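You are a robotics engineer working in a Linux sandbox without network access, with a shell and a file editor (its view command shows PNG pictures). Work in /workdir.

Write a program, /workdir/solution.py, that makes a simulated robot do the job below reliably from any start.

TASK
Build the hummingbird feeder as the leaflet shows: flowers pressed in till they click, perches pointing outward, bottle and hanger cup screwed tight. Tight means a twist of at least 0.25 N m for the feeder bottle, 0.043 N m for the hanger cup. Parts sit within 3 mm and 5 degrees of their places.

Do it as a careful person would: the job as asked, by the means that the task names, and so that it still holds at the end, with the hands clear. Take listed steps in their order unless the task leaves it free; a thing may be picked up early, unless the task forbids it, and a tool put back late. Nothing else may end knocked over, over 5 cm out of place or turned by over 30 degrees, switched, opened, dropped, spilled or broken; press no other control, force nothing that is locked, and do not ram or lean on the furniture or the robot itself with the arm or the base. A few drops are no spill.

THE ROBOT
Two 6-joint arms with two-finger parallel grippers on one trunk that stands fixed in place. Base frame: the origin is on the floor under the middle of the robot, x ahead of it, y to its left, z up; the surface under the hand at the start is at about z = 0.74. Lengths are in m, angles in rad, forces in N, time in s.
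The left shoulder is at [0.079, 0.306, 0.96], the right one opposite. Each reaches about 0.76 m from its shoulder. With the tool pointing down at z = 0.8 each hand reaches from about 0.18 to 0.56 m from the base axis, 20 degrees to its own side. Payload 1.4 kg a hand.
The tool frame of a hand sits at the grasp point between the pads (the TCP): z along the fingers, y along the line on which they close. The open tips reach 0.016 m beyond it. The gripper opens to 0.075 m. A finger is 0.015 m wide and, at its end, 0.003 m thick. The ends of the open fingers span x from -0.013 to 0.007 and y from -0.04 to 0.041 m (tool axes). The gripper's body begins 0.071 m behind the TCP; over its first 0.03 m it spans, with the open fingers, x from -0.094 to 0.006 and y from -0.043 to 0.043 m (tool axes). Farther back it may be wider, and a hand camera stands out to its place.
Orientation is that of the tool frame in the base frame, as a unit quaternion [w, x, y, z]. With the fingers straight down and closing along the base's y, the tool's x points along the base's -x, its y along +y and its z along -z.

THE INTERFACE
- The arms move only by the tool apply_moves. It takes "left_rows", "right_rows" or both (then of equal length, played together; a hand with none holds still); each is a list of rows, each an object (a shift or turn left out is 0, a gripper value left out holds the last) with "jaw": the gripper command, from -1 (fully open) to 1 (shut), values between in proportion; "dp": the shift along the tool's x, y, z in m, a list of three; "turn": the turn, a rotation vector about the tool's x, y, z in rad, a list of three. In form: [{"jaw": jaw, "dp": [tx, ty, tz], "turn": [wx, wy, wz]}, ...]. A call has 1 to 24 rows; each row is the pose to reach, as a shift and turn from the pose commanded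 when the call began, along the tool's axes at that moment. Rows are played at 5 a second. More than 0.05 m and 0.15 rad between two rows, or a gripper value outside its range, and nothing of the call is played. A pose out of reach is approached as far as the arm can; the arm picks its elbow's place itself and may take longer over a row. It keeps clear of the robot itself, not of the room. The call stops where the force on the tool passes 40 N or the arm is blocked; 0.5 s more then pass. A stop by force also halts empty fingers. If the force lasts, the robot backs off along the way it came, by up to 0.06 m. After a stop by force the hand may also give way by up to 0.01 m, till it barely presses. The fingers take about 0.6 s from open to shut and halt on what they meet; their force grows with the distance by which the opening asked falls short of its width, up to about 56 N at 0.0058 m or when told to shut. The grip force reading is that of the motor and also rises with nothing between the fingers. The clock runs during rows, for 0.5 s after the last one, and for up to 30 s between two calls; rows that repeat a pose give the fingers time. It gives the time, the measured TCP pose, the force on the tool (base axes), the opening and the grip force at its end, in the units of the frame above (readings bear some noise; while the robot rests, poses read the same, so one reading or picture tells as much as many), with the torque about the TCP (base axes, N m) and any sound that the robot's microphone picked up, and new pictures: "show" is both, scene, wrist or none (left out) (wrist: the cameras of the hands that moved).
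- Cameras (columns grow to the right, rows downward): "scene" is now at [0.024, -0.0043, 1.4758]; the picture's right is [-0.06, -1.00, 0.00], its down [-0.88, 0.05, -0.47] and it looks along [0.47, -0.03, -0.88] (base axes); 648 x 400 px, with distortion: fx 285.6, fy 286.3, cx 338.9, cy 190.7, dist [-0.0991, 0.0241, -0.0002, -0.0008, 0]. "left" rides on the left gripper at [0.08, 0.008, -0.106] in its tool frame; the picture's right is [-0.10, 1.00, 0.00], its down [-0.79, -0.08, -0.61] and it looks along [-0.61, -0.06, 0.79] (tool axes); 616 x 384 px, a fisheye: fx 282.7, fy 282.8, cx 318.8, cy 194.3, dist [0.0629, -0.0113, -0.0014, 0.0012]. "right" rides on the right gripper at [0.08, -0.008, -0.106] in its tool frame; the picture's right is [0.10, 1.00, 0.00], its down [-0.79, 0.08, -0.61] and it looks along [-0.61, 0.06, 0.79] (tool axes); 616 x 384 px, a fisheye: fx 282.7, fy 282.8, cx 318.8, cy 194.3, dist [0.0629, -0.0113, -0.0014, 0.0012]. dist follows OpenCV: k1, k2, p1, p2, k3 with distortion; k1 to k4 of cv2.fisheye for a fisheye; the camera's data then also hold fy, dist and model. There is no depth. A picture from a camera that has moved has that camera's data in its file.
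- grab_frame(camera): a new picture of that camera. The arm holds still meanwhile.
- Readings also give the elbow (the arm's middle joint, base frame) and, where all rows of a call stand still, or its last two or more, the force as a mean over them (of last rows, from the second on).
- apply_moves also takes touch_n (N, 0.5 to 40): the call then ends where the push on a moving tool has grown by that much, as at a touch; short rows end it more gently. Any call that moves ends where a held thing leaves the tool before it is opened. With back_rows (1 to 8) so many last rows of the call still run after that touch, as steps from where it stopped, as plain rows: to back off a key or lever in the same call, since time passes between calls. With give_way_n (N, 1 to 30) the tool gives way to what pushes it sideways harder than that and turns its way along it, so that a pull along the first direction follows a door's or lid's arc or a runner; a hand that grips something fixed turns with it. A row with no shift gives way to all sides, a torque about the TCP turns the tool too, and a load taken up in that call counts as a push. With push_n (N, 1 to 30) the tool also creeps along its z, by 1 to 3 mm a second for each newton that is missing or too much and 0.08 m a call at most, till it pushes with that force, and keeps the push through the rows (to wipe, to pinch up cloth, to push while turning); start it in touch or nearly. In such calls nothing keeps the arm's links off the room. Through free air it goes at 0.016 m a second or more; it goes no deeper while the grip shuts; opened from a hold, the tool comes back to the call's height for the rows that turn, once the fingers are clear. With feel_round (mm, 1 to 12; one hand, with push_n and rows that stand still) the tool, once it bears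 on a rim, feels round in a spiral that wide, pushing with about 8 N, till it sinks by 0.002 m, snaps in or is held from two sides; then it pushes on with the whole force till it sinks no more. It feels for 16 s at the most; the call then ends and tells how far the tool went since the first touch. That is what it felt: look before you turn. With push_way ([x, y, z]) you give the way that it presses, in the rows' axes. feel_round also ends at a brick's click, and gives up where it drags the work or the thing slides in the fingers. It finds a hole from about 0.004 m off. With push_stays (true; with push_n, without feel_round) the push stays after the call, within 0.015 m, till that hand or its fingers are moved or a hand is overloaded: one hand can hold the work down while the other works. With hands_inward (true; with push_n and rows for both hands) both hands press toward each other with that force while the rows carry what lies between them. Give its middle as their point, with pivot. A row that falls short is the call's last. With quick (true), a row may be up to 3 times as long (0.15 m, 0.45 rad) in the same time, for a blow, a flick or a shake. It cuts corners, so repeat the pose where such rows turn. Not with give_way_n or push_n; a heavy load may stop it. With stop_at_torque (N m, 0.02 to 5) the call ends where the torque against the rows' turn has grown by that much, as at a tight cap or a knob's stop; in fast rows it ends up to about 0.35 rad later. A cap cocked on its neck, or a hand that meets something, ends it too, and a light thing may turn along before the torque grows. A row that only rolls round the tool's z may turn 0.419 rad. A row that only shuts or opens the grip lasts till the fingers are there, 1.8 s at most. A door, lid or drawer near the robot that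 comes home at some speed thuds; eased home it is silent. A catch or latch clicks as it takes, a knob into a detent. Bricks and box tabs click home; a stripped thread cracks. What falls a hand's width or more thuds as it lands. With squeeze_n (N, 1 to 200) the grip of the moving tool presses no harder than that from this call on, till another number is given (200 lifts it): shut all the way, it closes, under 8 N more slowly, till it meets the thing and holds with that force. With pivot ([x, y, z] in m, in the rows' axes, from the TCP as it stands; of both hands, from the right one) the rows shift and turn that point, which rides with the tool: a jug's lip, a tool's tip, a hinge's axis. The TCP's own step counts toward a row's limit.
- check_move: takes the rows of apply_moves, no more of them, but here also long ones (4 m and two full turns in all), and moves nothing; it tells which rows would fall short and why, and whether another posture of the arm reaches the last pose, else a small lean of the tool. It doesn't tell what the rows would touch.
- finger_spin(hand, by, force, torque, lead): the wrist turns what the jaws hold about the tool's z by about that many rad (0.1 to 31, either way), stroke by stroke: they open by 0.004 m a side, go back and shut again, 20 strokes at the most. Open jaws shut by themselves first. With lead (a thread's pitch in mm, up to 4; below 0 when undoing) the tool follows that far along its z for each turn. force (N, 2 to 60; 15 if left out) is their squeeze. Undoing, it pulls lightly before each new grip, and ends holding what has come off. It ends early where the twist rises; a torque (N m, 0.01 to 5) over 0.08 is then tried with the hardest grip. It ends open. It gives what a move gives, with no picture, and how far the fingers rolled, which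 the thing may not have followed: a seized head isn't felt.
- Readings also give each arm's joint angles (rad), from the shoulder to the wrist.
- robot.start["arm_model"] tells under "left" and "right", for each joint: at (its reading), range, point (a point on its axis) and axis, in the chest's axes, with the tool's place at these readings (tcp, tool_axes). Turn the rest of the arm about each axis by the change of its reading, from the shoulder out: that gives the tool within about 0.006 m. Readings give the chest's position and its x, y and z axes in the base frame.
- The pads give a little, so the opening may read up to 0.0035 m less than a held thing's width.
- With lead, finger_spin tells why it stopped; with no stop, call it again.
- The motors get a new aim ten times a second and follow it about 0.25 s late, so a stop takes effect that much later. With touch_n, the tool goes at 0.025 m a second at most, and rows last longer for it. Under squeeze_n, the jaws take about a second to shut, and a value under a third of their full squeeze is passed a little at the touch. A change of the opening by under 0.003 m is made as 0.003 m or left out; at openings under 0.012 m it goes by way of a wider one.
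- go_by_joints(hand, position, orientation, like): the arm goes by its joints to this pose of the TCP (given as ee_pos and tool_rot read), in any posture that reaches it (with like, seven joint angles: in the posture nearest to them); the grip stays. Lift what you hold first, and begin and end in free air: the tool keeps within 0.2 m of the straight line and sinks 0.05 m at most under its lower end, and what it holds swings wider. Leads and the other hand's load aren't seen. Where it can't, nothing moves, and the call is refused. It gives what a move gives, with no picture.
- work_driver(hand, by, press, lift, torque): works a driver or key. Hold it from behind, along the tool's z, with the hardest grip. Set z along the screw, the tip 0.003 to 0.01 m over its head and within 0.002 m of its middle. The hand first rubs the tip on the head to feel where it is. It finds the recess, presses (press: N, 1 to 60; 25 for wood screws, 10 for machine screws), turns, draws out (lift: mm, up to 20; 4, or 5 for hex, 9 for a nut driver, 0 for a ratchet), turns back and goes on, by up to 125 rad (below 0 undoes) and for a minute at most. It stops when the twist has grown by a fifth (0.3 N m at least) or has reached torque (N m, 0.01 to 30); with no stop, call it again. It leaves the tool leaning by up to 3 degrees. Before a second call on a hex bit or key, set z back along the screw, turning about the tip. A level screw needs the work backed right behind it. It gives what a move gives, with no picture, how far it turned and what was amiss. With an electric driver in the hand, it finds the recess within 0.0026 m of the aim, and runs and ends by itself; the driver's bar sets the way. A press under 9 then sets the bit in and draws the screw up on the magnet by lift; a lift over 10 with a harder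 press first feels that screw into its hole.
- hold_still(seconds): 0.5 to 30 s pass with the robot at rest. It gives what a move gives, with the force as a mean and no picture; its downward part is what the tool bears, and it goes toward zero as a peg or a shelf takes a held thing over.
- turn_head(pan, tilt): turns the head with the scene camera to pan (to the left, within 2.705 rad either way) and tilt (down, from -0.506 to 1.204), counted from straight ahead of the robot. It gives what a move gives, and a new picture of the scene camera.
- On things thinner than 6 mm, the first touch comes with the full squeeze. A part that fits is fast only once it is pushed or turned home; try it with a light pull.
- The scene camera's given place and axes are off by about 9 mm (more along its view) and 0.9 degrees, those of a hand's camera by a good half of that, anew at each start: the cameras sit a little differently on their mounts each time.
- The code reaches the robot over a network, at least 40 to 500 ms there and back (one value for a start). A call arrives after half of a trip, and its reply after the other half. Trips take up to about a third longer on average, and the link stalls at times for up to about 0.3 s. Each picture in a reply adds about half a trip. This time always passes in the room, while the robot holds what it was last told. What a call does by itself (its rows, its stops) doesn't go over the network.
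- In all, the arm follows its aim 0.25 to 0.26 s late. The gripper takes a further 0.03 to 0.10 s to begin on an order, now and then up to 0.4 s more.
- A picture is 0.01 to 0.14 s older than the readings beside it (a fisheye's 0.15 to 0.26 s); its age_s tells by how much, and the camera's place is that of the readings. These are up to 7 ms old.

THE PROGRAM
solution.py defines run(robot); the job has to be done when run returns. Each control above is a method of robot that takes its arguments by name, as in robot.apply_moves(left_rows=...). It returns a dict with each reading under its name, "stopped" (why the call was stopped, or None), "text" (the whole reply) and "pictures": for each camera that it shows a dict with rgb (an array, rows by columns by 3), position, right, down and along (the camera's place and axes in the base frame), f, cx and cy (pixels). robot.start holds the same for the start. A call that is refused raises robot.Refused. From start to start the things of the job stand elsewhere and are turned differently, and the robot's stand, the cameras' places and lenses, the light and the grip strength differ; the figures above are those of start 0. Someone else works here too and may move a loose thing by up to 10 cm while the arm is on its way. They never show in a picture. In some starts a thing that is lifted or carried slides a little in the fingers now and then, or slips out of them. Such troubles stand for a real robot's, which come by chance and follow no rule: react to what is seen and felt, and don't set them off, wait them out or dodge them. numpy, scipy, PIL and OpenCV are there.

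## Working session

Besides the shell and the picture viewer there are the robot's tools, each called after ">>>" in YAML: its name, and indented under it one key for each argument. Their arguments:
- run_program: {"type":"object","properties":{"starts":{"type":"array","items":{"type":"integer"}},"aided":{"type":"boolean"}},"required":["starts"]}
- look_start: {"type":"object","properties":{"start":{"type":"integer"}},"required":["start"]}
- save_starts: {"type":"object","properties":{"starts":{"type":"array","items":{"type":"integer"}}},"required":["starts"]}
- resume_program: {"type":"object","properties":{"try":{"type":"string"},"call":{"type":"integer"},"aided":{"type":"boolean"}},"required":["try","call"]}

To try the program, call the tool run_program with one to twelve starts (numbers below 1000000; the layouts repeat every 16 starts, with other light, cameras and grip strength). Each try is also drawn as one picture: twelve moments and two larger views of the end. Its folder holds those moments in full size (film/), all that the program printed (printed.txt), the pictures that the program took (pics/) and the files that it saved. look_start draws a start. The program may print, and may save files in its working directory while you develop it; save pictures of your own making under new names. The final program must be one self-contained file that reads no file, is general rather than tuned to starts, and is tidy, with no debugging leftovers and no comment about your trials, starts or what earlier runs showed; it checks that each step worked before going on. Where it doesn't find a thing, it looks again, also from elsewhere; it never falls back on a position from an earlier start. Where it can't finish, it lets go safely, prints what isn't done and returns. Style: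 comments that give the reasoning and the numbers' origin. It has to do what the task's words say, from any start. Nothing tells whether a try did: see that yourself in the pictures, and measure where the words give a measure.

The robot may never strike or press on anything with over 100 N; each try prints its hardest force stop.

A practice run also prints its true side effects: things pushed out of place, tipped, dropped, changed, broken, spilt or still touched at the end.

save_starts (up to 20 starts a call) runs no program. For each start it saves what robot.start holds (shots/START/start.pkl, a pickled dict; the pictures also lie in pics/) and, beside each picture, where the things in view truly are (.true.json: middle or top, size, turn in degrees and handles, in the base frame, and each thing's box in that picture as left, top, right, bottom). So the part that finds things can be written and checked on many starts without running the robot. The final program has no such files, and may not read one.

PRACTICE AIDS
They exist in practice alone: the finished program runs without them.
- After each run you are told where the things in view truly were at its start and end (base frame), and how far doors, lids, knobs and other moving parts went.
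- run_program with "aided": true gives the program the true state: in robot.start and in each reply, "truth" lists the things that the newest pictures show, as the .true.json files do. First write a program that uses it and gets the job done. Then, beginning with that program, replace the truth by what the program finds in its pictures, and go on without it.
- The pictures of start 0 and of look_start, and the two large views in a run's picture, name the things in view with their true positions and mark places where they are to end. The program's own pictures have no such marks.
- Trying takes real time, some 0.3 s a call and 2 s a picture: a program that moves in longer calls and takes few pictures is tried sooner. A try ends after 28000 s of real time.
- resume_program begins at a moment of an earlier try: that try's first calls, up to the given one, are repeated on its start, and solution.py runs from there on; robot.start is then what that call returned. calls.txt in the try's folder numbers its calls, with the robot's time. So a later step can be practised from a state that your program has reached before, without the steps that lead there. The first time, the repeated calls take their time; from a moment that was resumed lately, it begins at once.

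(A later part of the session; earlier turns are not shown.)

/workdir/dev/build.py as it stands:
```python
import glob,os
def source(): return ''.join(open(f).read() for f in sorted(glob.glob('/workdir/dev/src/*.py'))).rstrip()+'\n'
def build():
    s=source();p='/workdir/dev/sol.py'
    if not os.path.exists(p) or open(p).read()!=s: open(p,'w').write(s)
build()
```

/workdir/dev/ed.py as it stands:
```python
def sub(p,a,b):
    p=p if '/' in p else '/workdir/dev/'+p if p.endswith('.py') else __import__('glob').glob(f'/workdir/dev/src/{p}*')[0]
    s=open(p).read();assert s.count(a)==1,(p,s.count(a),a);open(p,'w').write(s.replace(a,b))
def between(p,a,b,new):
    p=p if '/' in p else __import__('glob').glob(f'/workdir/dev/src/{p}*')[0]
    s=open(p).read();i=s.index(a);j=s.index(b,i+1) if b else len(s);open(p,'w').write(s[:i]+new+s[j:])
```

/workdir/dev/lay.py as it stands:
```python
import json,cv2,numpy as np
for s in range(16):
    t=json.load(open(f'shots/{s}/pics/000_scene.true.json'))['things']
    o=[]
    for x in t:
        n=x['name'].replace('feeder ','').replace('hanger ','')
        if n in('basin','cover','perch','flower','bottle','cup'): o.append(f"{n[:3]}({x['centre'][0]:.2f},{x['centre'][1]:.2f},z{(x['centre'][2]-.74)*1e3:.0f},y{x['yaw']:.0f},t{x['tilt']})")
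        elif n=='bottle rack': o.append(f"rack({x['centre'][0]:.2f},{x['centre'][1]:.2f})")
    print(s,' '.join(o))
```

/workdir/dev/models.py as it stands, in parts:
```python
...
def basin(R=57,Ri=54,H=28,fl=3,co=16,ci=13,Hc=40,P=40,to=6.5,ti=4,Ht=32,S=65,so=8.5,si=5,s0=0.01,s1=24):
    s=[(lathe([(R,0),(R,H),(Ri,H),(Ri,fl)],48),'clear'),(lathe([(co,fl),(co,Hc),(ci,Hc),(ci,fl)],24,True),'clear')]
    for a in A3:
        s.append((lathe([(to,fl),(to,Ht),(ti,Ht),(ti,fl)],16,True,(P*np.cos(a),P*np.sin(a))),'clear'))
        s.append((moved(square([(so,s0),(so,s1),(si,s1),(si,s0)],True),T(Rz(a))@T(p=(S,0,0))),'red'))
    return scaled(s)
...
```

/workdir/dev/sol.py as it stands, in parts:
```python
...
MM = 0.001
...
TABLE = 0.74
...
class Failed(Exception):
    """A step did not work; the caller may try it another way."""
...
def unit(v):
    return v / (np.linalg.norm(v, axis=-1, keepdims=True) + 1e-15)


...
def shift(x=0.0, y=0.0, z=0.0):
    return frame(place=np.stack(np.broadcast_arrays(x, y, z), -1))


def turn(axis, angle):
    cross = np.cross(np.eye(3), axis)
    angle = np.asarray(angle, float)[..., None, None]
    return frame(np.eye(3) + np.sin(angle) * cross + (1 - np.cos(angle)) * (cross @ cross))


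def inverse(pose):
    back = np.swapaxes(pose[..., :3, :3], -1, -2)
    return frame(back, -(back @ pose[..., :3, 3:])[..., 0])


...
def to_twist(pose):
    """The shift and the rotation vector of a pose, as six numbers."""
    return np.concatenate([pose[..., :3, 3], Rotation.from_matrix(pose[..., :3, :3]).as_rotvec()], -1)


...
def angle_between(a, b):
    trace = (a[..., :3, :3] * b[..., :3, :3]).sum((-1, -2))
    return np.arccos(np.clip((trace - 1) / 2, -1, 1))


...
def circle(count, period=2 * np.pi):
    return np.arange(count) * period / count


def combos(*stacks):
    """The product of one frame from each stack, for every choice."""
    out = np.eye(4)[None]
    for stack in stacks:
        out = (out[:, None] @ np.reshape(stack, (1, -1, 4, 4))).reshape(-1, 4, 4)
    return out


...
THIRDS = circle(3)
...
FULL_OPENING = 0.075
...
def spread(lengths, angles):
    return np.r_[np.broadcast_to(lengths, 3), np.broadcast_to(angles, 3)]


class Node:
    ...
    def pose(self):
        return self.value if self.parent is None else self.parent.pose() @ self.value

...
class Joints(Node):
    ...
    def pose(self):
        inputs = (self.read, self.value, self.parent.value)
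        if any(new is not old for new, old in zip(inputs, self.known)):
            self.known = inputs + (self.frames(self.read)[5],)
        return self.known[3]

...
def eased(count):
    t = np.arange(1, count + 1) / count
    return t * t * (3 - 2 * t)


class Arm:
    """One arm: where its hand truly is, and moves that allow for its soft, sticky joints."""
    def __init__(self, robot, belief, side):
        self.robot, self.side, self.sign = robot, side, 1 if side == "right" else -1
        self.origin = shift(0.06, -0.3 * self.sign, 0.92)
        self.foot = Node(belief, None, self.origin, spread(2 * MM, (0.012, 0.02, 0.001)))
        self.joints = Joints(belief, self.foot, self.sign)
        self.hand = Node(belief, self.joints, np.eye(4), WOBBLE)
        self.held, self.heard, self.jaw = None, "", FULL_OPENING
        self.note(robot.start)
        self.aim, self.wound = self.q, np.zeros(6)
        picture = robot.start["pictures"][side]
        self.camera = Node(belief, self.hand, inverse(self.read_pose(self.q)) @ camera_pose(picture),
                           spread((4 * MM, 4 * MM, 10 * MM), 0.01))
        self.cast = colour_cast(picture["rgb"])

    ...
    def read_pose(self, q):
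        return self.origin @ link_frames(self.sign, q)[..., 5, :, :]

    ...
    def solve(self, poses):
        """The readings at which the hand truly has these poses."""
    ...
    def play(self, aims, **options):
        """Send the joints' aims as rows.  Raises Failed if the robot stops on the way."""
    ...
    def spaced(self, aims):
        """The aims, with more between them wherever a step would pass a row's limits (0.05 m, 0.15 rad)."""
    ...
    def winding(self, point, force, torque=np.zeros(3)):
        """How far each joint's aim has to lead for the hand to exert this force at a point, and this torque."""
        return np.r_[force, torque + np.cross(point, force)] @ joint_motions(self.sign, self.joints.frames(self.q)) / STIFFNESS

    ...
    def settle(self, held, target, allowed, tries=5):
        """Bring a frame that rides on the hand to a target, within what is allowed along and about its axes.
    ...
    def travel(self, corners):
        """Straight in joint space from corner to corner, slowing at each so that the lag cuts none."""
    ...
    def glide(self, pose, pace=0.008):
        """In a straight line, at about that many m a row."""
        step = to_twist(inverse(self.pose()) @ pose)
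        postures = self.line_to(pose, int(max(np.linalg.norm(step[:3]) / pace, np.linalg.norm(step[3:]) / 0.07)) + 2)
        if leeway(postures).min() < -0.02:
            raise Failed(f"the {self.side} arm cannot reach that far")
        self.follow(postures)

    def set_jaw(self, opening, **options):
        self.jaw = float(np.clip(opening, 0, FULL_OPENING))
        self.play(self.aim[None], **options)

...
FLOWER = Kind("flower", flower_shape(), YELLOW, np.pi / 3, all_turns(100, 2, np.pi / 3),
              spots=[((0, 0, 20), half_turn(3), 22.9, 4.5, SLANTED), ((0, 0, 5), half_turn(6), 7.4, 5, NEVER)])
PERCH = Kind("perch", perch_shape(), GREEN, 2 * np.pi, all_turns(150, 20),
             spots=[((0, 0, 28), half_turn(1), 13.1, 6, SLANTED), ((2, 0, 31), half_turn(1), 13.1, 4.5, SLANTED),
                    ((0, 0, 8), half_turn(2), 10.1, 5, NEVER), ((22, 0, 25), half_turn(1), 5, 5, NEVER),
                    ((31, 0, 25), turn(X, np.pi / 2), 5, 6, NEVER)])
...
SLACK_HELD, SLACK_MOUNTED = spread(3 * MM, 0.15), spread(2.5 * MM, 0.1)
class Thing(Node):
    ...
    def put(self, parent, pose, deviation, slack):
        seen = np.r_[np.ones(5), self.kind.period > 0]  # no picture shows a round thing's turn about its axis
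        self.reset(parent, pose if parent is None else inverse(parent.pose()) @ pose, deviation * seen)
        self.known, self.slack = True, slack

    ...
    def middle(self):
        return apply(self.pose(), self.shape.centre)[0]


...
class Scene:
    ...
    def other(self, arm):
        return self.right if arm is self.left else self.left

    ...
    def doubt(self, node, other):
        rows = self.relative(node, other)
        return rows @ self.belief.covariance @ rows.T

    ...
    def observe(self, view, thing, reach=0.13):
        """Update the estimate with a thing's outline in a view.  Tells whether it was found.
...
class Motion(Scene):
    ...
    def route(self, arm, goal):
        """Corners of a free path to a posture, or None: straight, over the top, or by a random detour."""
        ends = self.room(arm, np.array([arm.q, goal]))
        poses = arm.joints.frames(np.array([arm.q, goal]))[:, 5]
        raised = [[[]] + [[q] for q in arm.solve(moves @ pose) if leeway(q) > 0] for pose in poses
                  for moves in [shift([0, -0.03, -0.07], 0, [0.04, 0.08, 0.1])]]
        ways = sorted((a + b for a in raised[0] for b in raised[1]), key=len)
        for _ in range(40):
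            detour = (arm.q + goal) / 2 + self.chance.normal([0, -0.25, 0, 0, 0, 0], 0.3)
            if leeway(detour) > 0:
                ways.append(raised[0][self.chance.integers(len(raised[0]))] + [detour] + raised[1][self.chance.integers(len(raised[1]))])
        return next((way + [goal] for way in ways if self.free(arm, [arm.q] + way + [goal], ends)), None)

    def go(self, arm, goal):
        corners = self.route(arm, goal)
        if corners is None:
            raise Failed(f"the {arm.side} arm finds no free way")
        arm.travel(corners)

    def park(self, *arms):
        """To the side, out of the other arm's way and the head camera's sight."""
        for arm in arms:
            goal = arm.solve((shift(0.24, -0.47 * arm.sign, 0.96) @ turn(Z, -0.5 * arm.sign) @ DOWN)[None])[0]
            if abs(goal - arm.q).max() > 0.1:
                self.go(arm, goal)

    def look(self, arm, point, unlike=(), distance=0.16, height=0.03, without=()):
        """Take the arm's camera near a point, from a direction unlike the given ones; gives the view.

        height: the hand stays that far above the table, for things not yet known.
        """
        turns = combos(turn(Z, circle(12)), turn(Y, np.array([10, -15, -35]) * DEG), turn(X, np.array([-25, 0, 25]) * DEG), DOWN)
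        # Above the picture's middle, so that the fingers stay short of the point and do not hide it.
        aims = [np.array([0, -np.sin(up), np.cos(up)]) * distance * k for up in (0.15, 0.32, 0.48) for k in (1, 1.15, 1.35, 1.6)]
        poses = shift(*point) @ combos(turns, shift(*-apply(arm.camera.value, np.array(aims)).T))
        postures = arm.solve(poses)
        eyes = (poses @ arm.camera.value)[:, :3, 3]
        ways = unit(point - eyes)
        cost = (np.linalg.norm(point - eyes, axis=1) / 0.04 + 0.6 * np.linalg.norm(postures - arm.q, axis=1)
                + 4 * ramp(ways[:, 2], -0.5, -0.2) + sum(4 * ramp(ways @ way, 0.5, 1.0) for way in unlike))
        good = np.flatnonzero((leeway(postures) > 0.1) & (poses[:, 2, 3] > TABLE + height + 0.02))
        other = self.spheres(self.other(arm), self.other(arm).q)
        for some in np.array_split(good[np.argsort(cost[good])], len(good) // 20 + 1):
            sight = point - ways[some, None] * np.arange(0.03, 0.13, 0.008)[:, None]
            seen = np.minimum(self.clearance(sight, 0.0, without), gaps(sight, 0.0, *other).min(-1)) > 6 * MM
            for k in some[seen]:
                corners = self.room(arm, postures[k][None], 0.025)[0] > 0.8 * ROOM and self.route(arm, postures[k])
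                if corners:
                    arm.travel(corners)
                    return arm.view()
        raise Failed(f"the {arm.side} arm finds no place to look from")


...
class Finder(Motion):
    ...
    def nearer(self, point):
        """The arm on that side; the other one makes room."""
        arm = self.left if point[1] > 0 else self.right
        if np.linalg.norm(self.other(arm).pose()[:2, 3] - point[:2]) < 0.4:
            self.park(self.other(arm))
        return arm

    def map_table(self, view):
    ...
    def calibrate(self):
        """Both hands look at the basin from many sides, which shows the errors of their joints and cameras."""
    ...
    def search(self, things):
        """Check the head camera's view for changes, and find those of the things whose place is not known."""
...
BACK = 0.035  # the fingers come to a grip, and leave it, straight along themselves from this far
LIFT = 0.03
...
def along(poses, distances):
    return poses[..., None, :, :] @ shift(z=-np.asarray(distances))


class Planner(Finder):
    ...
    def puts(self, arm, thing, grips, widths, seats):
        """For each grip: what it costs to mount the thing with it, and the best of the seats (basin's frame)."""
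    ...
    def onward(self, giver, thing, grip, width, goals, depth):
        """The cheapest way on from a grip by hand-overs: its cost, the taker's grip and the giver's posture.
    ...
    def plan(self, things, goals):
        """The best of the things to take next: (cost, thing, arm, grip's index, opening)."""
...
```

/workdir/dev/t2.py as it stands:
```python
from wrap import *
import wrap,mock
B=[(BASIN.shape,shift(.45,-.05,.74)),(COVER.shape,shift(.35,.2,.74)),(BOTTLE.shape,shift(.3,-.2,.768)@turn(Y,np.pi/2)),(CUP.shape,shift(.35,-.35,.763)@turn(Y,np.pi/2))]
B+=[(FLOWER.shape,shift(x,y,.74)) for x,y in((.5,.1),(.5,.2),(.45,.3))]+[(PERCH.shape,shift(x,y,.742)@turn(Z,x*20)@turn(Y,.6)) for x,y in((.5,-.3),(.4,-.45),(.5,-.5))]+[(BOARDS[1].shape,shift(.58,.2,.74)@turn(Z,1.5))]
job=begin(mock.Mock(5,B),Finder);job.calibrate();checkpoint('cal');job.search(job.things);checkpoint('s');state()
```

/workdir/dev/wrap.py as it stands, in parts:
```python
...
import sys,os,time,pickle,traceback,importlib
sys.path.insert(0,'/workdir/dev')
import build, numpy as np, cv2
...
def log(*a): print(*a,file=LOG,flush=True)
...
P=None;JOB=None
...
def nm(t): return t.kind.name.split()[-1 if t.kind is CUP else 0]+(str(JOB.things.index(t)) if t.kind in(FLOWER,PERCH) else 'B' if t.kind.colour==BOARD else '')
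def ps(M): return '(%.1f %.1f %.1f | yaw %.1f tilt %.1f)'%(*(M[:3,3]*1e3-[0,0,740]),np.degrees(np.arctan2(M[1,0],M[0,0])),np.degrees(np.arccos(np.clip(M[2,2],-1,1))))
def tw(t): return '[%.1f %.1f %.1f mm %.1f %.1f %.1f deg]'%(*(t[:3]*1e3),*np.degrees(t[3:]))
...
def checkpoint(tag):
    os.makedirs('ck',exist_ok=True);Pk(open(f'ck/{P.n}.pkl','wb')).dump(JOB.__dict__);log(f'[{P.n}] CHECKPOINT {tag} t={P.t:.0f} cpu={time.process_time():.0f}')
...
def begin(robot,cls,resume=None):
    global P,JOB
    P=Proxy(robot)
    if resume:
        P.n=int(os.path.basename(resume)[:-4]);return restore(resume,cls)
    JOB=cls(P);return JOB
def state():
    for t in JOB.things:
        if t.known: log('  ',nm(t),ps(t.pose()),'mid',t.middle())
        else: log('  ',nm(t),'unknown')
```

View /workdir/start0/pics/000_scene.png

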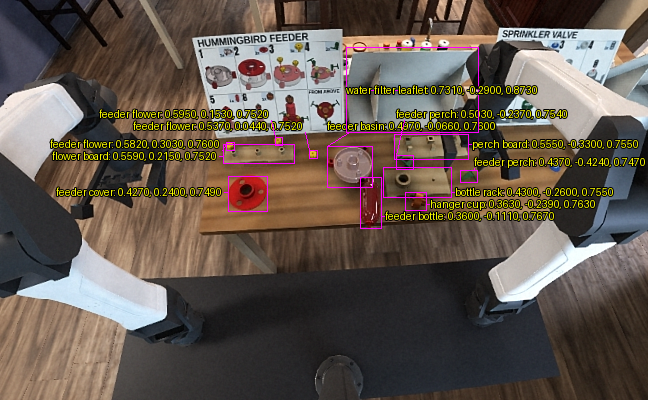

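```bash
cd /workdir; OMP_NUM_THREADS=1 python dev/lay.py | head -80; cat shots/0/pics/000_scene.true.json | head -c 3000
```

```text
0 bas(0.50,-0.07,z20,y170,t0) cov(0.43,0.24,z9,y-121,t0) per(0.53,-0.52,z7,y135,t34) per(0.50,-0.24,z14,y57,t90) per(0.44,-0.42,z7,y-76,t34) flo(0.54,0.04,z12,y21,t0) flo(0.58,0.30,z20,y163,t0) flo(0.59,0.15,z12,y-148,t0) bot(0.36,-0.11,z27,y82,t90) cup(0.36,-0.24,z23,y65,t90) rack(0.43,-0.26)
1 bas(0.47,-0.02,z20,y91,t0) cov(0.34,0.17,z9,y26,t0) per(0.54,-0.30,z14,y-51,t43) per(0.36,-0.39,z7,y105,t34) per(0.49,-0.45,z14,y-161,t43) flo(0.48,0.33,z12,y28,t0) flo(0.30,0.04,z12,y-11,t0) flo(0.46,0.18,z12,y105,t0) bot(0.49,-0.15,z28,y-173,t90) cup(0.39,-0.43,z27,y53,t45) rack(0.36,-0.23)
2 bas(0.58,-0.01,z20,y0,t0) cov(0.44,0.08,z9,y-97,t0) per(0.62,-0.19,z11,y97,t46) per(0.63,-0.33,z23,y62,t10) per(0.41,-0.43,z7,y-140,t34) flo(0.48,0.23,z12,y18,t0) flo(0.56,0.23,z12,y167,t0) flo(0.42,-0.04,z12,y5,t0) bot(0.43,-0.24,z35,y72,t90) cup(0.45,-0.10,z23,y179,t90) rack(0.45,-0.25)
3 bas(0.52,-0.11,z20,y-86,t0) cov(0.44,0.09,z9,y-85,t0) per(0.54,-0.45,z15,y111,t34) per(0.48,-0.55,z7,y-124,t34) per(0.34,-0.28,z7,y-175,t34) flo(0.44,0.19,z12,y-4,t0) flo(0.51,0.29,z12,y-29,t0) flo(0.53,0.20,z12,y-23,t0) bot(0.38,-0.18,z28,y84,t90) cup(0.39,-0.40,z27,y156,t43) rack(0.44,-0.30)
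4 bas(0.46,-0.03,z20,y-166,t0) cov(0.46,0.20,z9,y37,t0) per(0.57,-0.30,z11,y-167,t46) per(0.63,-0.20,z11,y-91,t22) per(0.53,-0.39,z7,y23,t34) flo(0.65,0.29,z12,y4,t0) flo(0.60,0.24,z20,y149,t0) flo(0.58,0.31,z12,y-147,t0) bot(0.39,-0.25,z28,y-122,t90) cup(0.55,-0.14,z27,y-135,t43) rack(0.48,-0.26)
5 bas(0.42,-0.17,z20,y-90,t0) cov(0.27,0.07,z9,y124,t0) per(0.44,-0.29,z10,y-40,t32) per(0.39,-0.54,z7,y87,t34) per(0.48,-0.41,z11,y160,t22) flo(0.27,-0.07,z12,y-139,t0) flo(0.50,0.20,z12,y-34,t0) flo(0.39,0.08,z12,y31,t0) bot(0.29,-0.20,z28,y42,t90) cup(0.26,-0.41,z23,y-107,t90) rack(0.33,-0.36)
6 bas(0.42,-0.07,z20,y-90,t0) cov(0.32,0.14,z9,y62,t0) per(0.45,-0.20,z11,y-142,t32) per(0.46,-0.34,z25,y160,t0) per(0.48,-0.53,z7,y-85,t34) flo(0.44,0.03,z12,y78,t0) flo(0.49,0.10,z12,y53,t90) flo(0.25,0.04,z12,y-37,t180) bot(0.24,-0.00,z28,y-73,t90) cup(0.32,-0.42,z23,y-170,t90) rack(0.33,-0.26)
7 bas(0.47,0.03,z20,y-91,t0) cov(0.40,0.31,z9,y-42,t0) per(0.55,-0.13,z15,y151,t34) per(0.55,-0.26,z15,y124,t34) per(0.55,-0.40,z7,y-71,t34) flo(0.47,0.19,z12,y139,t180) flo(0.51,0.36,z12,y28,t0) flo(0.41,0.13,z12,y-102,t0) bot(0.34,-0.26,z28,y66,t90) cup(0.43,-0.30,z23,y86,t90) rack(0.43,-0.16)
8 bas(0.36,0.01,z20,y-95,t0) cov(0.27,0.18,z9,y-83,t0) per(0.40,-0.25,z23,y-15,t10) per(0.26,-0.40,z7,y49,t34) per(0.39,-0.17,z23,y-13,t10) flo(0.28,0.27,z12,y92,t0) flo(0.34,0.20,z12,y170,t180) flo(0.19,0.08,z12,y134,t0) bot(0.18,-0.17,z28,y-1,t90) cup(0.26,-0.21,z31,y122,t90) rack(0.25,-0.21)
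9 bas(0.39,-0.12,z20,y-94,t0) cov(0.27,0.07,z9,y42,t0) per(0.41,-0.26,z15,y-153,t34) per(0.34,-0.54,z7,y109,t34) per(0.34,-0.48,z7,y19,t34) flo(0.41,0.29,z12,y-65,t0) flo(0.45,0.17,z12,y149,t0) flo(0.25,-0.15,z12,y-127,t0) bot(0.21,-0.24,z33,y-100,t97) cup(0.23,-0.46,z23,y-76,t90) rack(0.28,-0.31)
10 bas(0.43,-0.06,z20,y-89,t0) cov(0.31,0.18,z9,y-150,t0) per(0.28,-0.24,z7,y-117,t34) per(0.57,-0.31,z13,y108,t78) per(0.38,-0.50,z7,y-34,t34) flo(0.51,0.04,z12,y-125,t0) flo(0.42,0.26,z12,y-95,t0) flo(0.33,-0.08,z12,y-4,t0) bot(0.36,-0.31,z36,y89,t90) cup(0.33,-0.37,z31,y-132,t90) rack(0.37,-0.30)
11 bas(0.42,0.04,z20,y-79,t0) cov(0.34,0.23,z9,y70,t0) per(0.46,-0.42,z7,y-174,t34) per(0.42,-0.17,z25,y72,t0) per(0.23,-0.10,z7,y139,t34) flo(0.36,0.34,z12,y27,t0) flo(0.31,0.11,z12,y20,t0) flo(0.28,0.05,z12,y66,t0) bot(0.25,-0.20,z28,y-107,t90) cup(0.30,-0.29,z23,y-121,t90) rack(0.33,-0.16)
12 bas(0.58,-0.03,z20,y-93,t0) cov(0.49,0.14,z9,y-96,t0) per(0.43,-0.03,z7,y-175,t34) per(0.64,-0.40,z17,y80,t110) per(0.46,-0.42,z7,y-9,t34) flo(0.39,0.06,z12,y-141,t0) flo(0.49,0.25,z12,y-15,t0) flo(0.54,0.25,z12,y-65,t0) bot(0.38,-0.20,z28,y-79,t90) cup(0.51,-0.28,z31,y106,t90) rack(0.47,-0.24)
13 bas(0.50,-0.01,z20,y66,t0) cov(0.42,0.23,z9,y110,t0) per(0.57,-0.21,z19,y-179,t7) per(0.51,-0.16,z11,y-27,t22) per(0.53,-0.43,z7,y0,t34) flo(0.60,0.21,z12,y142,t0) flo(0.52,0.37,z12,y150,t0) flo(0.53,0.13,z12,y-28,t0) bot(0.35,-0.38,z28,y-139,t90) cup(0.36,-0.26,z31,y173,t90) rack(0.40,-0.23)
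14 bas(0.41,-0.01,z20,y-88,t0) cov(0.31,0.24,z9,y69,t0) per(0.24,-0.10,z7,y125,t34) per(0.45,-0.12,z7,y-2,t34) per(0.46,-0.42,z7,y-155,t34) flo(0.41,0.38,z12,y148,t0) flo(0.24,-0.00,z12,y-133,t0) flo(0.44,0.10,z12,y-146,t0) bot(0.27,-0.30,z32,y-95,t95) cup(0.34,-0.44,z23,y-10,t90) rack(0.35,-0.20)
15 bas(0.50,-0.04,z20,y178,t0) cov(0.42,0.17,z9,y5,t0) per(0.56,-0.26,z25,y180,t0) per(0.54,-0.52,z7,y173,t34) per(0.58,-0.18,z7,y-97,t34) flo(0.52,0.34,z12,y-121,t0) flo(0.59,0.09,z20,y-105,t0) flo(0.46,0.28,z12,y152,t0) bot(0.46,-0.13,z27,y76,t90) cup(0.39,-0.44,z23,y-137,t90) rack(0.43,-0.26)
{"time_s": 0.0, "things": [{"name": "feeder basin", "centre": [0.497, -0.066, 0.76], "size": [0.136, 0.131, 0.04], "yaw": 170.0, "tilt": 0, "foot_top_z": [0.74, 0.78], "box": [327, 146, 372, 187]}, {"name": "feeder cover", "centre": [0.427, 0.24, 0.749], "size": [0.114, 0.113, 0.018], "yaw": -121.0, "tilt": 0, "foot_top_z": [0.74, 0.758], "box": [228, 176, 267, 211]}, {"name": "feeder perch", "centre": [0.526, -0.517, 0.747], "size": [0.043, 0.042, 0.034], "yaw": 135.0, "tilt": 34, "foot_top_z": [0.721, 0.773]}, {"name": "feeder perch", "centre": [0.503, -0.237, 0.754], "size": [0.043, 0.042, 0.034], "yaw": 57.0, "tilt": 90, "foot_top_z": [0.727, 0.781], "box": [396, 155, 413, 169]}, {"name": "feeder perch", "centre": [0.437, -0.424, 0.747], "size": [0.043, 0.042, 0.034], "yaw": -76.0, "tilt": 34, "foot_top_z": [0.721, 0.773], "box": [460, 170, 477, 182]}, {"name": "feeder flower", "centre": [0.537, 0.044, 0.752], "size": [0.025, 0.025, 0.024], "yaw": 21.0, "tilt": 0, "foot_top_z": [0.74, 0.763], "box": [309, 150, 317, 158]}, {"name": "feeder flower", "centre": [0.582, 0.303, 0.76], "size": [0.025, 0.025, 0.024], "yaw": 163.0, "tilt": 0, "foot_top_z": [0.748, 0.771], "box": [226, 142, 234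, 150]}, {"name": "feeder flower", "centre": [0.595, 0.153, 0.752], "size": [0.025, 0.025, 0.024], "yaw": -148.0, "tilt": 0, "foot_top_z": [0.74, 0.763], "box": [275, 137, 282, 145]}, {"name": "feeder bottle", "centre": [0.36, -0.111, 0.767], "size": [0.056, 0.056, 0.147], "yaw": 82.0, "tilt": 90, "foot_top_z": [0.735, 0.8], "box": [360, 177, 381, 228]}, {"name": "hanger cup", "centre": [0.363, -0.239, 0.763], "size": [0.046, 0.046, 0.059], "yaw": 65.0, "tilt": 90, "foot_top_z": [0.74, 0.786], "box": [405, 192, 426, 210]}, {"name": "bottle rack", "centre": [0.43, -0.26, 0.755], "size": [0.19, 0.09, 0.03], "yaw": -90.0, "tilt": 0, "foot_top_z": [0.74, 0.77], "box": [383, 167, 451, 197]}, {"name": "perch board", "centre": [0.555, -0.33, 0.755], "size": [0.23, 0.08, 0.029], "yaw": -90.0, "tilt": 0, "foot_top_z": [0.74, 0.769], "box": [394, 134, 468, 159]}, {"name": "flower board", "centre": [0.559, 0.215, 0.752], "size": [0.22, 0.06, 0.024], "yaw": -91.0, "tilt": 0, "foot_top_z": [0.74, 0.764], "box": [223, 144, 294, 163]}, {"name": "water filter leaflet", "centre": [0.731, -0.29, 0.873], "size": [0.42, 0.193, 0.265], "yaw": 90.0, "tilt": 0, "foot_top_z": [0.74, 1.005], "box": [346, 47, 478, 132]}]}
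```

```bash
cd /workdir/dev; cat > src/85_handling.py <<'EOF'
# ---------------------------------------------------------------- taking, handing over, inserting

FOR_GRIP = spread((1.2 * MM, 0.8 * MM, 1.2 * MM), 0.04)  # allowed misses, along and about the tool's axes
FOR_FIT = spread((0.4 * MM, 0.4 * MM, 1.5 * MM), (0.02, 0.02, 0.012))  # and a part's; the fits have under 1 mm of play


class Handling(Planner):
    def sight(self, arm, *things):
        """A new view from the arm where it stands, which has to show these things."""
        view = arm.view()
        for thing in things:
            if not self.observe(view, thing):
                raise Failed(f"the {arm.side} camera does not find the {thing.kind.name}")

    def reach_for(self, arm, thing, grip, opening):
        """Bring the open fingers round a thing, looking at it on the way."""
        planned = thing.pose() @ grip
        arm.set_jaw(opening)
        self.go(arm, arm.solve(along(planned, [BACK]))[0])
        for back in (0.018, 0):
            self.sight(arm, thing)
            target = thing.pose() @ grip
            if np.linalg.norm(target[:3, 3] - planned[:3, 3]) > 0.01 or angle_between(target, planned) > 0.25:
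                raise Failed(f"the {thing.kind.name} is not where it was")
            arm.glide(target @ shift(z=-back))
            arm.settle(np.eye(4), target @ shift(z=-back), FOR_GRIP)

    def close_on(self, arm, thing, width):
        arm.relax()
        arm.set_jaw(0, squeeze_n=thing.kind.squeeze)
        # The pads give by up to 3.5 mm; gripped over a corner, a part is up to a tenth wider.
        if not width - 4 * MM < arm.width < 1.1 * width + 1.5 * MM:
            raise Failed(f"the {arm.side} fingers have not closed on the {thing.kind.name}")
        arm.span = width

    def hold(self, arm, thing):
        thing.put(arm.hand, thing.pose(), spread((1 * MM, 2 * MM, 1 * MM), 0.08), SLACK_HELD)
        arm.held = thing

    def open_up(self, arm):
        """Open a little; first the springs are unwound, or the hand would jump."""
        arm.relax()
        arm.set_jaw(arm.span + 8 * MM)
        arm.held = None

    def take(self, arm, thing, k, opening):
        grips = thing.kind.grips
        self.make_room(arm, thing.middle())
        self.reach_for(arm, thing, grips.poses[k], opening)
        self.close_on(arm, thing, grips.widths[k])
        self.hold(arm, thing)
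        arm.glide(shift(z=LIFT) @ arm.pose(), 0.005)
        self.observe(arm.view(), thing)

    def hand_over(self, giver, k, posture):
        thing, taker = giver.held, self.other(giver)
        grips = thing.kind.grips
        self.park(taker)
        self.go(giver, posture)
        self.observe(giver.view(), thing)
        self.reach_for(taker, thing, grips.poses[k], grips.widths[k] + 11 * MM)
        self.close_on(taker, thing, grips.widths[k])
        self.hold(taker, thing)
        self.open_up(giver)
        giver.glide(giver.pose() @ shift(z=-BACK), 0.005)
        self.observe(taker.view(), thing)

    def bring(self, arm, mounts, seats, goals):
        """Hand the held part over until a hand can mount it; gives that arm and the seat."""
        thing = arm.held
        for _ in range(4):
            grip = inverse(thing.value)
            (cost,), (seat,) = self.puts(arm, thing, grip[None], np.array([arm.span]), seats)
            cost = cost if mounts else np.inf
            for depth in (1, 2):
                other_cost, k, posture = self.onward(arm, thing, grip, arm.span, goals, depth)
                if np.isfinite(min(cost, other_cost)):
                    break
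            else:
                break
            if cost < other_cost + 1:
                return arm, seat
            self.hand_over(arm, k, posture)
            arm = self.other(arm)
            mounts = np.isfinite(goals[arm][k])
        raise Failed(f"no hand can mount the {thing.kind.name} as it is held")

    def height(self, thing, seat):
        return (inverse(self.basin.pose() @ seat) @ thing.pose())[2, 3]

    def watch(self, arms, thing):
        """Views of a part and the basin from these arms; tells how many showed both."""
        views = [arm.view() for arm in arms]
        return sum([all([self.observe(view, self.basin), self.observe(view, thing)]) for view in views])

    def spot(self, arm, point):
        """Post the other arm's camera across this one's line of sight, where it can; gives the arms that see."""
        try:
            self.post(self.other(arm), point, [unit(point - arm.camera.pose()[:3, 3])], without=[self.basin])
        except Failed:
            return [arm]
        return [arm, self.other(arm)]

    def insert(self, arm, seat, mouth, stop):
        """Lower the held part from over its seat, through the height mouth where they meet, to the height stop."""
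        thing = arm.held

        def at(height):
            return self.basin.pose() @ seat @ shift(z=height)

        self.make_room(arm, self.basin.middle())
        self.go(arm, arm.solve(at(mouth + 0.018)[None] @ inverse(thing.value))[0])
        self.sight(arm, self.basin)
        watchers = None
        for _ in range(4):
            arm.glide(at(mouth + 0.005) @ inverse(thing.value), 0.005)
            watchers = watchers or self.spot(arm, at(mouth)[:3, 3])
            if not self.watch(watchers, thing):
                raise Failed(f"no camera finds the {thing.kind.name} over the basin")
            arm.settle(thing.value, at(mouth + 0.003), FOR_FIT)
            self.watch(watchers, thing)
            for height in np.linspace(mouth + 0.001, stop, int((mouth - stop) / 0.003) + 2):
                arm.settle(thing.value, at(height), FOR_FIT, 4)
                if self.height(thing, seat) > height + 0.003:
                    break
            self.watch(watchers, thing)
            if self.height(thing, seat) < mouth - 0.003:
                return watchers
            arm.glide(shift(z=0.012) @ arm.pose(), 0.005)
        raise Failed(f"the {thing.kind.name} does not go into its seat")


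EOF
python - <<'EOF'
from ed import *
sub('50','''    def set_jaw(self''','''    def relax(self):
        """Aim where the joints are, so that they press on nothing."""
        self.wound = np.zeros(6)
        self.play(self.spaced([(self.aim + self.q) / 2, self.q]))

    def press(self, point, force):
        """Push with a force at a point of the hand, building it up over a second."""
        aim = self.q + self.winding(point, force)
        self.wound = aim - self.q
        self.play(self.spaced(self.aim + eased(5)[:, None] * (aim - self.aim)))

    def set_jaw(self''')
sub('50','self.held, self.heard, self.jaw = None, "", FULL_OPENING','self.held, self.span, self.jaw, self.heard = None, 0.0, FULL_OPENING, ""')
sub('75','''        arm = self.left if point[1] > 0 else self.right
        if np.linalg.norm(self.other(arm).pose()[:2, 3] - point[:2]) < 0.4:
            self.park(self.other(arm))
        return arm
''','''        arm = self.left if point[1] > 0 else self.right
        self.make_room(arm, point)
        return arm
''')
sub('70','''    def look(self, arm, point, unlike=(), distance=0.16, height=0.03, without=()):
        """Take the arm's camera near a point, from a direction unlike the given ones; gives the view.
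''','''    def make_room(self, arm, point):
        if np.linalg.norm(self.other(arm).pose()[:2, 3] - point[:2]) < 0.4:
            self.park(self.other(arm))

    def look(self, arm, *where, **how):
        self.post(arm, *where, **how)
        return arm.view()

    def post(self, arm, point, unlike=(), distance=0.16, height=0.03, without=()):
        """Take the arm's camera near a point, from a direction unlike the given ones.
''')
sub('70','''                    arm.travel(corners)
                    return arm.view()''','''                    return arm.travel(corners)''')
sub('70','''        ways = sorted((a + b for a in raised[0] for b in raised[1]), key=len)
''','''        # Far from its ends a path stays high if it can, as something may have been moved under it.
        far = np.linalg.norm(poses[0, :2, 3] - poses[1, :2, 3]) > 0.08
        low = (poses[:, 2, 3] < TABLE + 0.085) & far
        ways = [a + b for a, b in sorted(((a, b) for a in raised[0] for b in raised[1]),
                                         key=lambda way: (np.array([len(way[0]), len(way[1])]) != low).sum())]
''')
EOF
cat >> wrap.py <<'EOF'

_se=Arm.settle
def se(s,held,target,allowed,tries=5):
    n=P.n;m0=to_twist(inverse(s.pose()@held)@target);ok=_se(s,held,target,allowed,tries)
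    log(f'[{P.n}] settle {s.side[0]} {"ok" if ok else "NO"} {P.n-n} {tw(m0)} -> {tw(to_twist(inverse(s.pose()@held)@target))}');return ok
Arm.settle=se
def traced(cls,name,before=None,after=None):
    f=getattr(cls,name)
    def g(s,*a,**k):
        if before: log(f'[{P.n}] >{name}',before(s,*a,**k))
        r=f(s,*a,**k)
        if after: log(f'[{P.n}] <{name}',after(s,r,*a,**k))
        return r
    setattr(cls,name,g)
def gr(t,k):
    g=t.kind.grips;return f'k{k} w{g.widths[k]*1e3:.0f} at {g.poses[k][:3,3]*1e3} z {g.poses[k][:3,2]}'
traced(Handling,'take',lambda s,a,t,k,o:f'{a.side} {nm(t)} {ps(t.pose())} {gr(t,k)} open {o*1e3:.0f} tilt {np.degrees(np.arccos(-(t.pose()@t.kind.grips.poses[k])[2,2])):.0f}',
   lambda s,r,a,t,k,o:f'width {a.width*1e3:.1f} grip off {tw(to_twist(t.value@t.kind.grips.poses[k]))}')
traced(Handling,'hand_over',lambda s,a,k,p:f'{a.side} {gr(a.held,k)} at {ps(a.read_pose(p))}',lambda s,r,a,k,p:f'width {s.other(a).width*1e3:.1f} grip off {tw(to_twist(s.other(a).held.value@s.other(a).held.kind.grips.poses[k]))}')
traced(Handling,'insert',lambda s,a,seat,*r:f'{a.side} seat {seat[:3,3]*1e3} basin {ps(s.basin.pose())}')
traced(Handling,'watch',None,lambda s,r,arms,t:f'{r}/{len(arms)} in basin {ps(shift(z=.74)@inverse(s.basin.pose())@t.pose())} sd {tw(np.sqrt(np.abs(np.diag(s.doubt(t,s.basin)))))}')
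traced(Arm,'press',None,lambda s,r,p,f:f'{f} z {s.pose()[2,3]*1e3-740:.1f} F {P.last[s.side+"_force"]} w {s.width*1e3:.1f}')
EOF
cat > /workdir/solution.py <<'EOF'
import sys; sys.path.insert(0,'/workdir/dev')
from wrap import *
import wrap
def install(job,things,seats,mouth,forces):
    goals=job.goals(things[0],seats,job.arms)
    cost,thing,arm,k,op=job.plan(things,goals)
    job.take(arm,thing,k,op)
    arm,seat=job.bring(arm,np.isfinite(goals[arm][k]),seats,goals)
    checkpoint('held')
    w=job.insert(arm,seat,mouth,0)
    checkpoint('in')
    arm.heard=''
    for f in forces:
        arm.press(thing.middle(),-f*Z)
        if 'click' in arm.heard: break
    job.open_up(arm)
    thing.put(None,thing.pose(),spread(2*MM,.05),SLACK_MOUNTED)
    arm.glide(arm.pose()@shift(z=-BACK),.005)
    job.watch(w,thing)
    thing.put(job.basin,thing.pose(),spread(.5*MM,.02),SLACK_MOUNTED)
    checkpoint('done')
    return seat
def run(robot):
    job=begin(robot,Handling)
    try:
        job.calibrate(); checkpoint('cal')
        job.search(job.things); checkpoint('survey'); state()
        install(job,[job.cover],shift(z=.026)@turn(Z,THIRDS),.0126,[6])
        for kind,r,z,n,mouth,forces in((FLOWER,.04,.0165,12,.0157,range(8,33,4)),(PERCH,.065,.0034,1,.0188,(8,12,16))):
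            free=list(THIRDS)
            while free:
                seat=install(job,[t for t in job.things if t.kind is kind and t.parent is None and t.known],combos(turn(Z,free),shift(r,0,z),turn(Z,circle(n))),mouth,forces)
                free.remove(min(free,key=lambda a:-np.cos(a-np.arctan2(seat[1,3],seat[0,3]))))
    except Exception:
        log(traceback.format_exc()); print('EXC')
EOF
cd /workdir/tmp/m && rm -f log.txt && OMP_NUM_THREADS=1 PYTHONPATH=/workdir/dev timeout 500 python /workdir/dev/t2.py; tail -20 log.txt
```

```text
Traceback (most recent call last):
  File "/workdir/dev/t2.py", line 1, in <module>
    from wrap import *
  File "/workdir/dev/wrap.py", line 4, in <module>
    import build, numpy as np, cv2
ModuleNotFoundError: No module named 'cv2'
tail: cannot open 'log.txt' for reading: No such file or directory
```

```bash
echo $PYTHONPATH; cd /workdir/tmp/m && rm -f log.txt && OMP_NUM_THREADS=1 timeout 500 python /workdir/dev/t2.py; tail -20 log.txt
```

```text
[80] obs L flower6 NO sup 0.25 n 53 rel [0.0 0.0 0.0 mm 0.0 0.0 0.0 deg] own 0.0 0.0s
[80] obs L flower8 ok sup 0.87 n 85 rel [0.1 -0.1 0.9 mm -0.1 0.0 0.0 deg] own 0.2 0.0s
[82] obs L flower6 ok sup 0.89 n 74 rel [1.4 -0.5 2.1 mm -0.3 0.0 0.2 deg] own 0.4 0.0s
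[82] obs L flower8 ok sup 0.83 n 85 rel [0.5 -2.9 -1.4 mm -0.0 -0.1 0.0 deg] own 1.6 0.0s
[82] obs L flowerB ok sup 0.59 n 241 rel [-0.1 -0.1 -0.3 mm 0.1 0.1 -0.3 deg] own 0.1 0.1s
[82] IDENT at [0.562 0.186] -> flowerB(580.1 194.3 -0.0 | yaw 85.4 tilt 0.0) [0.6  0.6  0.6  0.32 0.32 0.29] 3.0s
[82] CHECKPOINT s t=161 cpu=34
   basin (448.5 -50.7 0.5 | yaw 0.2 tilt 0.1) mid [ 0.457 -0.051  0.76 ]
   cover (349.5 197.6 0.6 | yaw -0.5 tilt 0.1) mid [0.349 0.198 0.749]
   bottle (300.1 -200.4 29.5 | yaw -89.0 tilt 90.0) mid [ 0.374 -0.2    0.77 ]
   cup (349.7 -348.8 25.0 | yaw -99.2 tilt 90.1) mid [ 0.378 -0.349  0.765]
   flower4 (448.3 294.1 3.0 | yaw 179.9 tilt 0.5) mid [0.448 0.294 0.755]
   perch5 (399.9 -448.6 4.7 | yaw 98.8 tilt 34.3) mid [ 0.397 -0.427  0.751]
   flower6 (496.8 101.3 3.1 | yaw -1.0 tilt 0.6) mid [0.497 0.101 0.755]
   perch7 (498.7 -297.6 2.6 | yaw -147.4 tilt 32.9) mid [ 0.481 -0.31   0.749]
   flower8 (497.5 197.1 1.3 | yaw 179.8 tilt 0.4) mid [0.497 0.197 0.753]
   perch9 (499.2 -496.1 3.6 | yaw -147.3 tilt 33.8) mid [ 0.481 -0.508  0.75 ]
   bottleB unknown
   flowerB (580.1 194.3 -0.0 | yaw 85.4 tilt 0.0) mid [0.58  0.194 0.751]
   perchB unknown
```

>>> run_program:
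  starts: [11]

```text
start 11: the program ran to its end; ended at 548 s after 258 calls; force stops 0; side effects: none; picture: runs/014_start11/film.png
truly, at the start (base frame, m): feeder basin middle [0.425, 0.039, 0.76], turned -79.0 degrees; feeder cover middle [0.338, 0.229, 0.749], turned 70.0 degrees; feeder perch middle [0.464, -0.422, 0.747], turned -174.0 degrees; feeder perch middle [0.42, -0.168, 0.765], turned 72.0 degrees; feeder perch middle [0.231, -0.102, 0.747], turned 139.0 degrees; feeder flower middle [0.365, 0.338, 0.752], turned 27.0 degrees; feeder flower middle [0.307, 0.109, 0.752], turned 20.0 degrees; feeder flower middle [0.276, 0.053, 0.752], turned 66.0 degrees; feeder bottle middle [0.252, -0.2, 0.768], turned -107.0 degrees; hanger cup middle [0.296, -0.292, 0.763], turned -121.0 degrees; bottle rack middle [0.33, -0.16, 0.755], turned -90.0 degrees; perch board middle [0.454, -0.233, 0.755], turned -89.0 degrees; water filter leaflet middle [0.631, -0.19, 0.873], turned 90.0 degrees; flower board middle [0.46, 0.29, 0.752], turned -90.0 degrees; feeder leaflet middle [0.638, 0.257, 0.873], turned -90.0 degrees
truly, at the end (base frame, m): feeder basin middle [0.423, 0.039, 0.76], turned -79.0 degrees; feeder cover middle [0.431, 0.041, 0.775], turned 41.0 degrees; feeder perch middle [0.464, -0.422, 0.747], turned -174.0 degrees; feeder perch middle [0.42, -0.168, 0.765], turned 72.0 degrees; feeder perch middle [0.231, -0.102, 0.747], turned 139.0 degrees; feeder flower middle [0.444, 0.079, 0.772], turned 161.0 degrees; feeder flower middle [0.392, 0.033, 0.772], turned 42.0 degrees; feeder flower middle [0.272, -0.022, 0.749], turned 51.0 degrees; feeder bottle middle [0.252, -0.2, 0.768], turned -107.0 degrees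; bottle rack middle [0.33, -0.16, 0.755], turned -90.0 degrees; flower board middle [0.46, 0.29, 0.752], turned -90.0 degrees; perch board middle [0.454, -0.233, 0.755], turned -89.0 degrees; feeder leaflet middle [0.638, 0.257, 0.873], turned -90.0 degrees; water filter leaflet middle [0.631, -0.19, 0.873], turned 90.0 degrees
EXC
```

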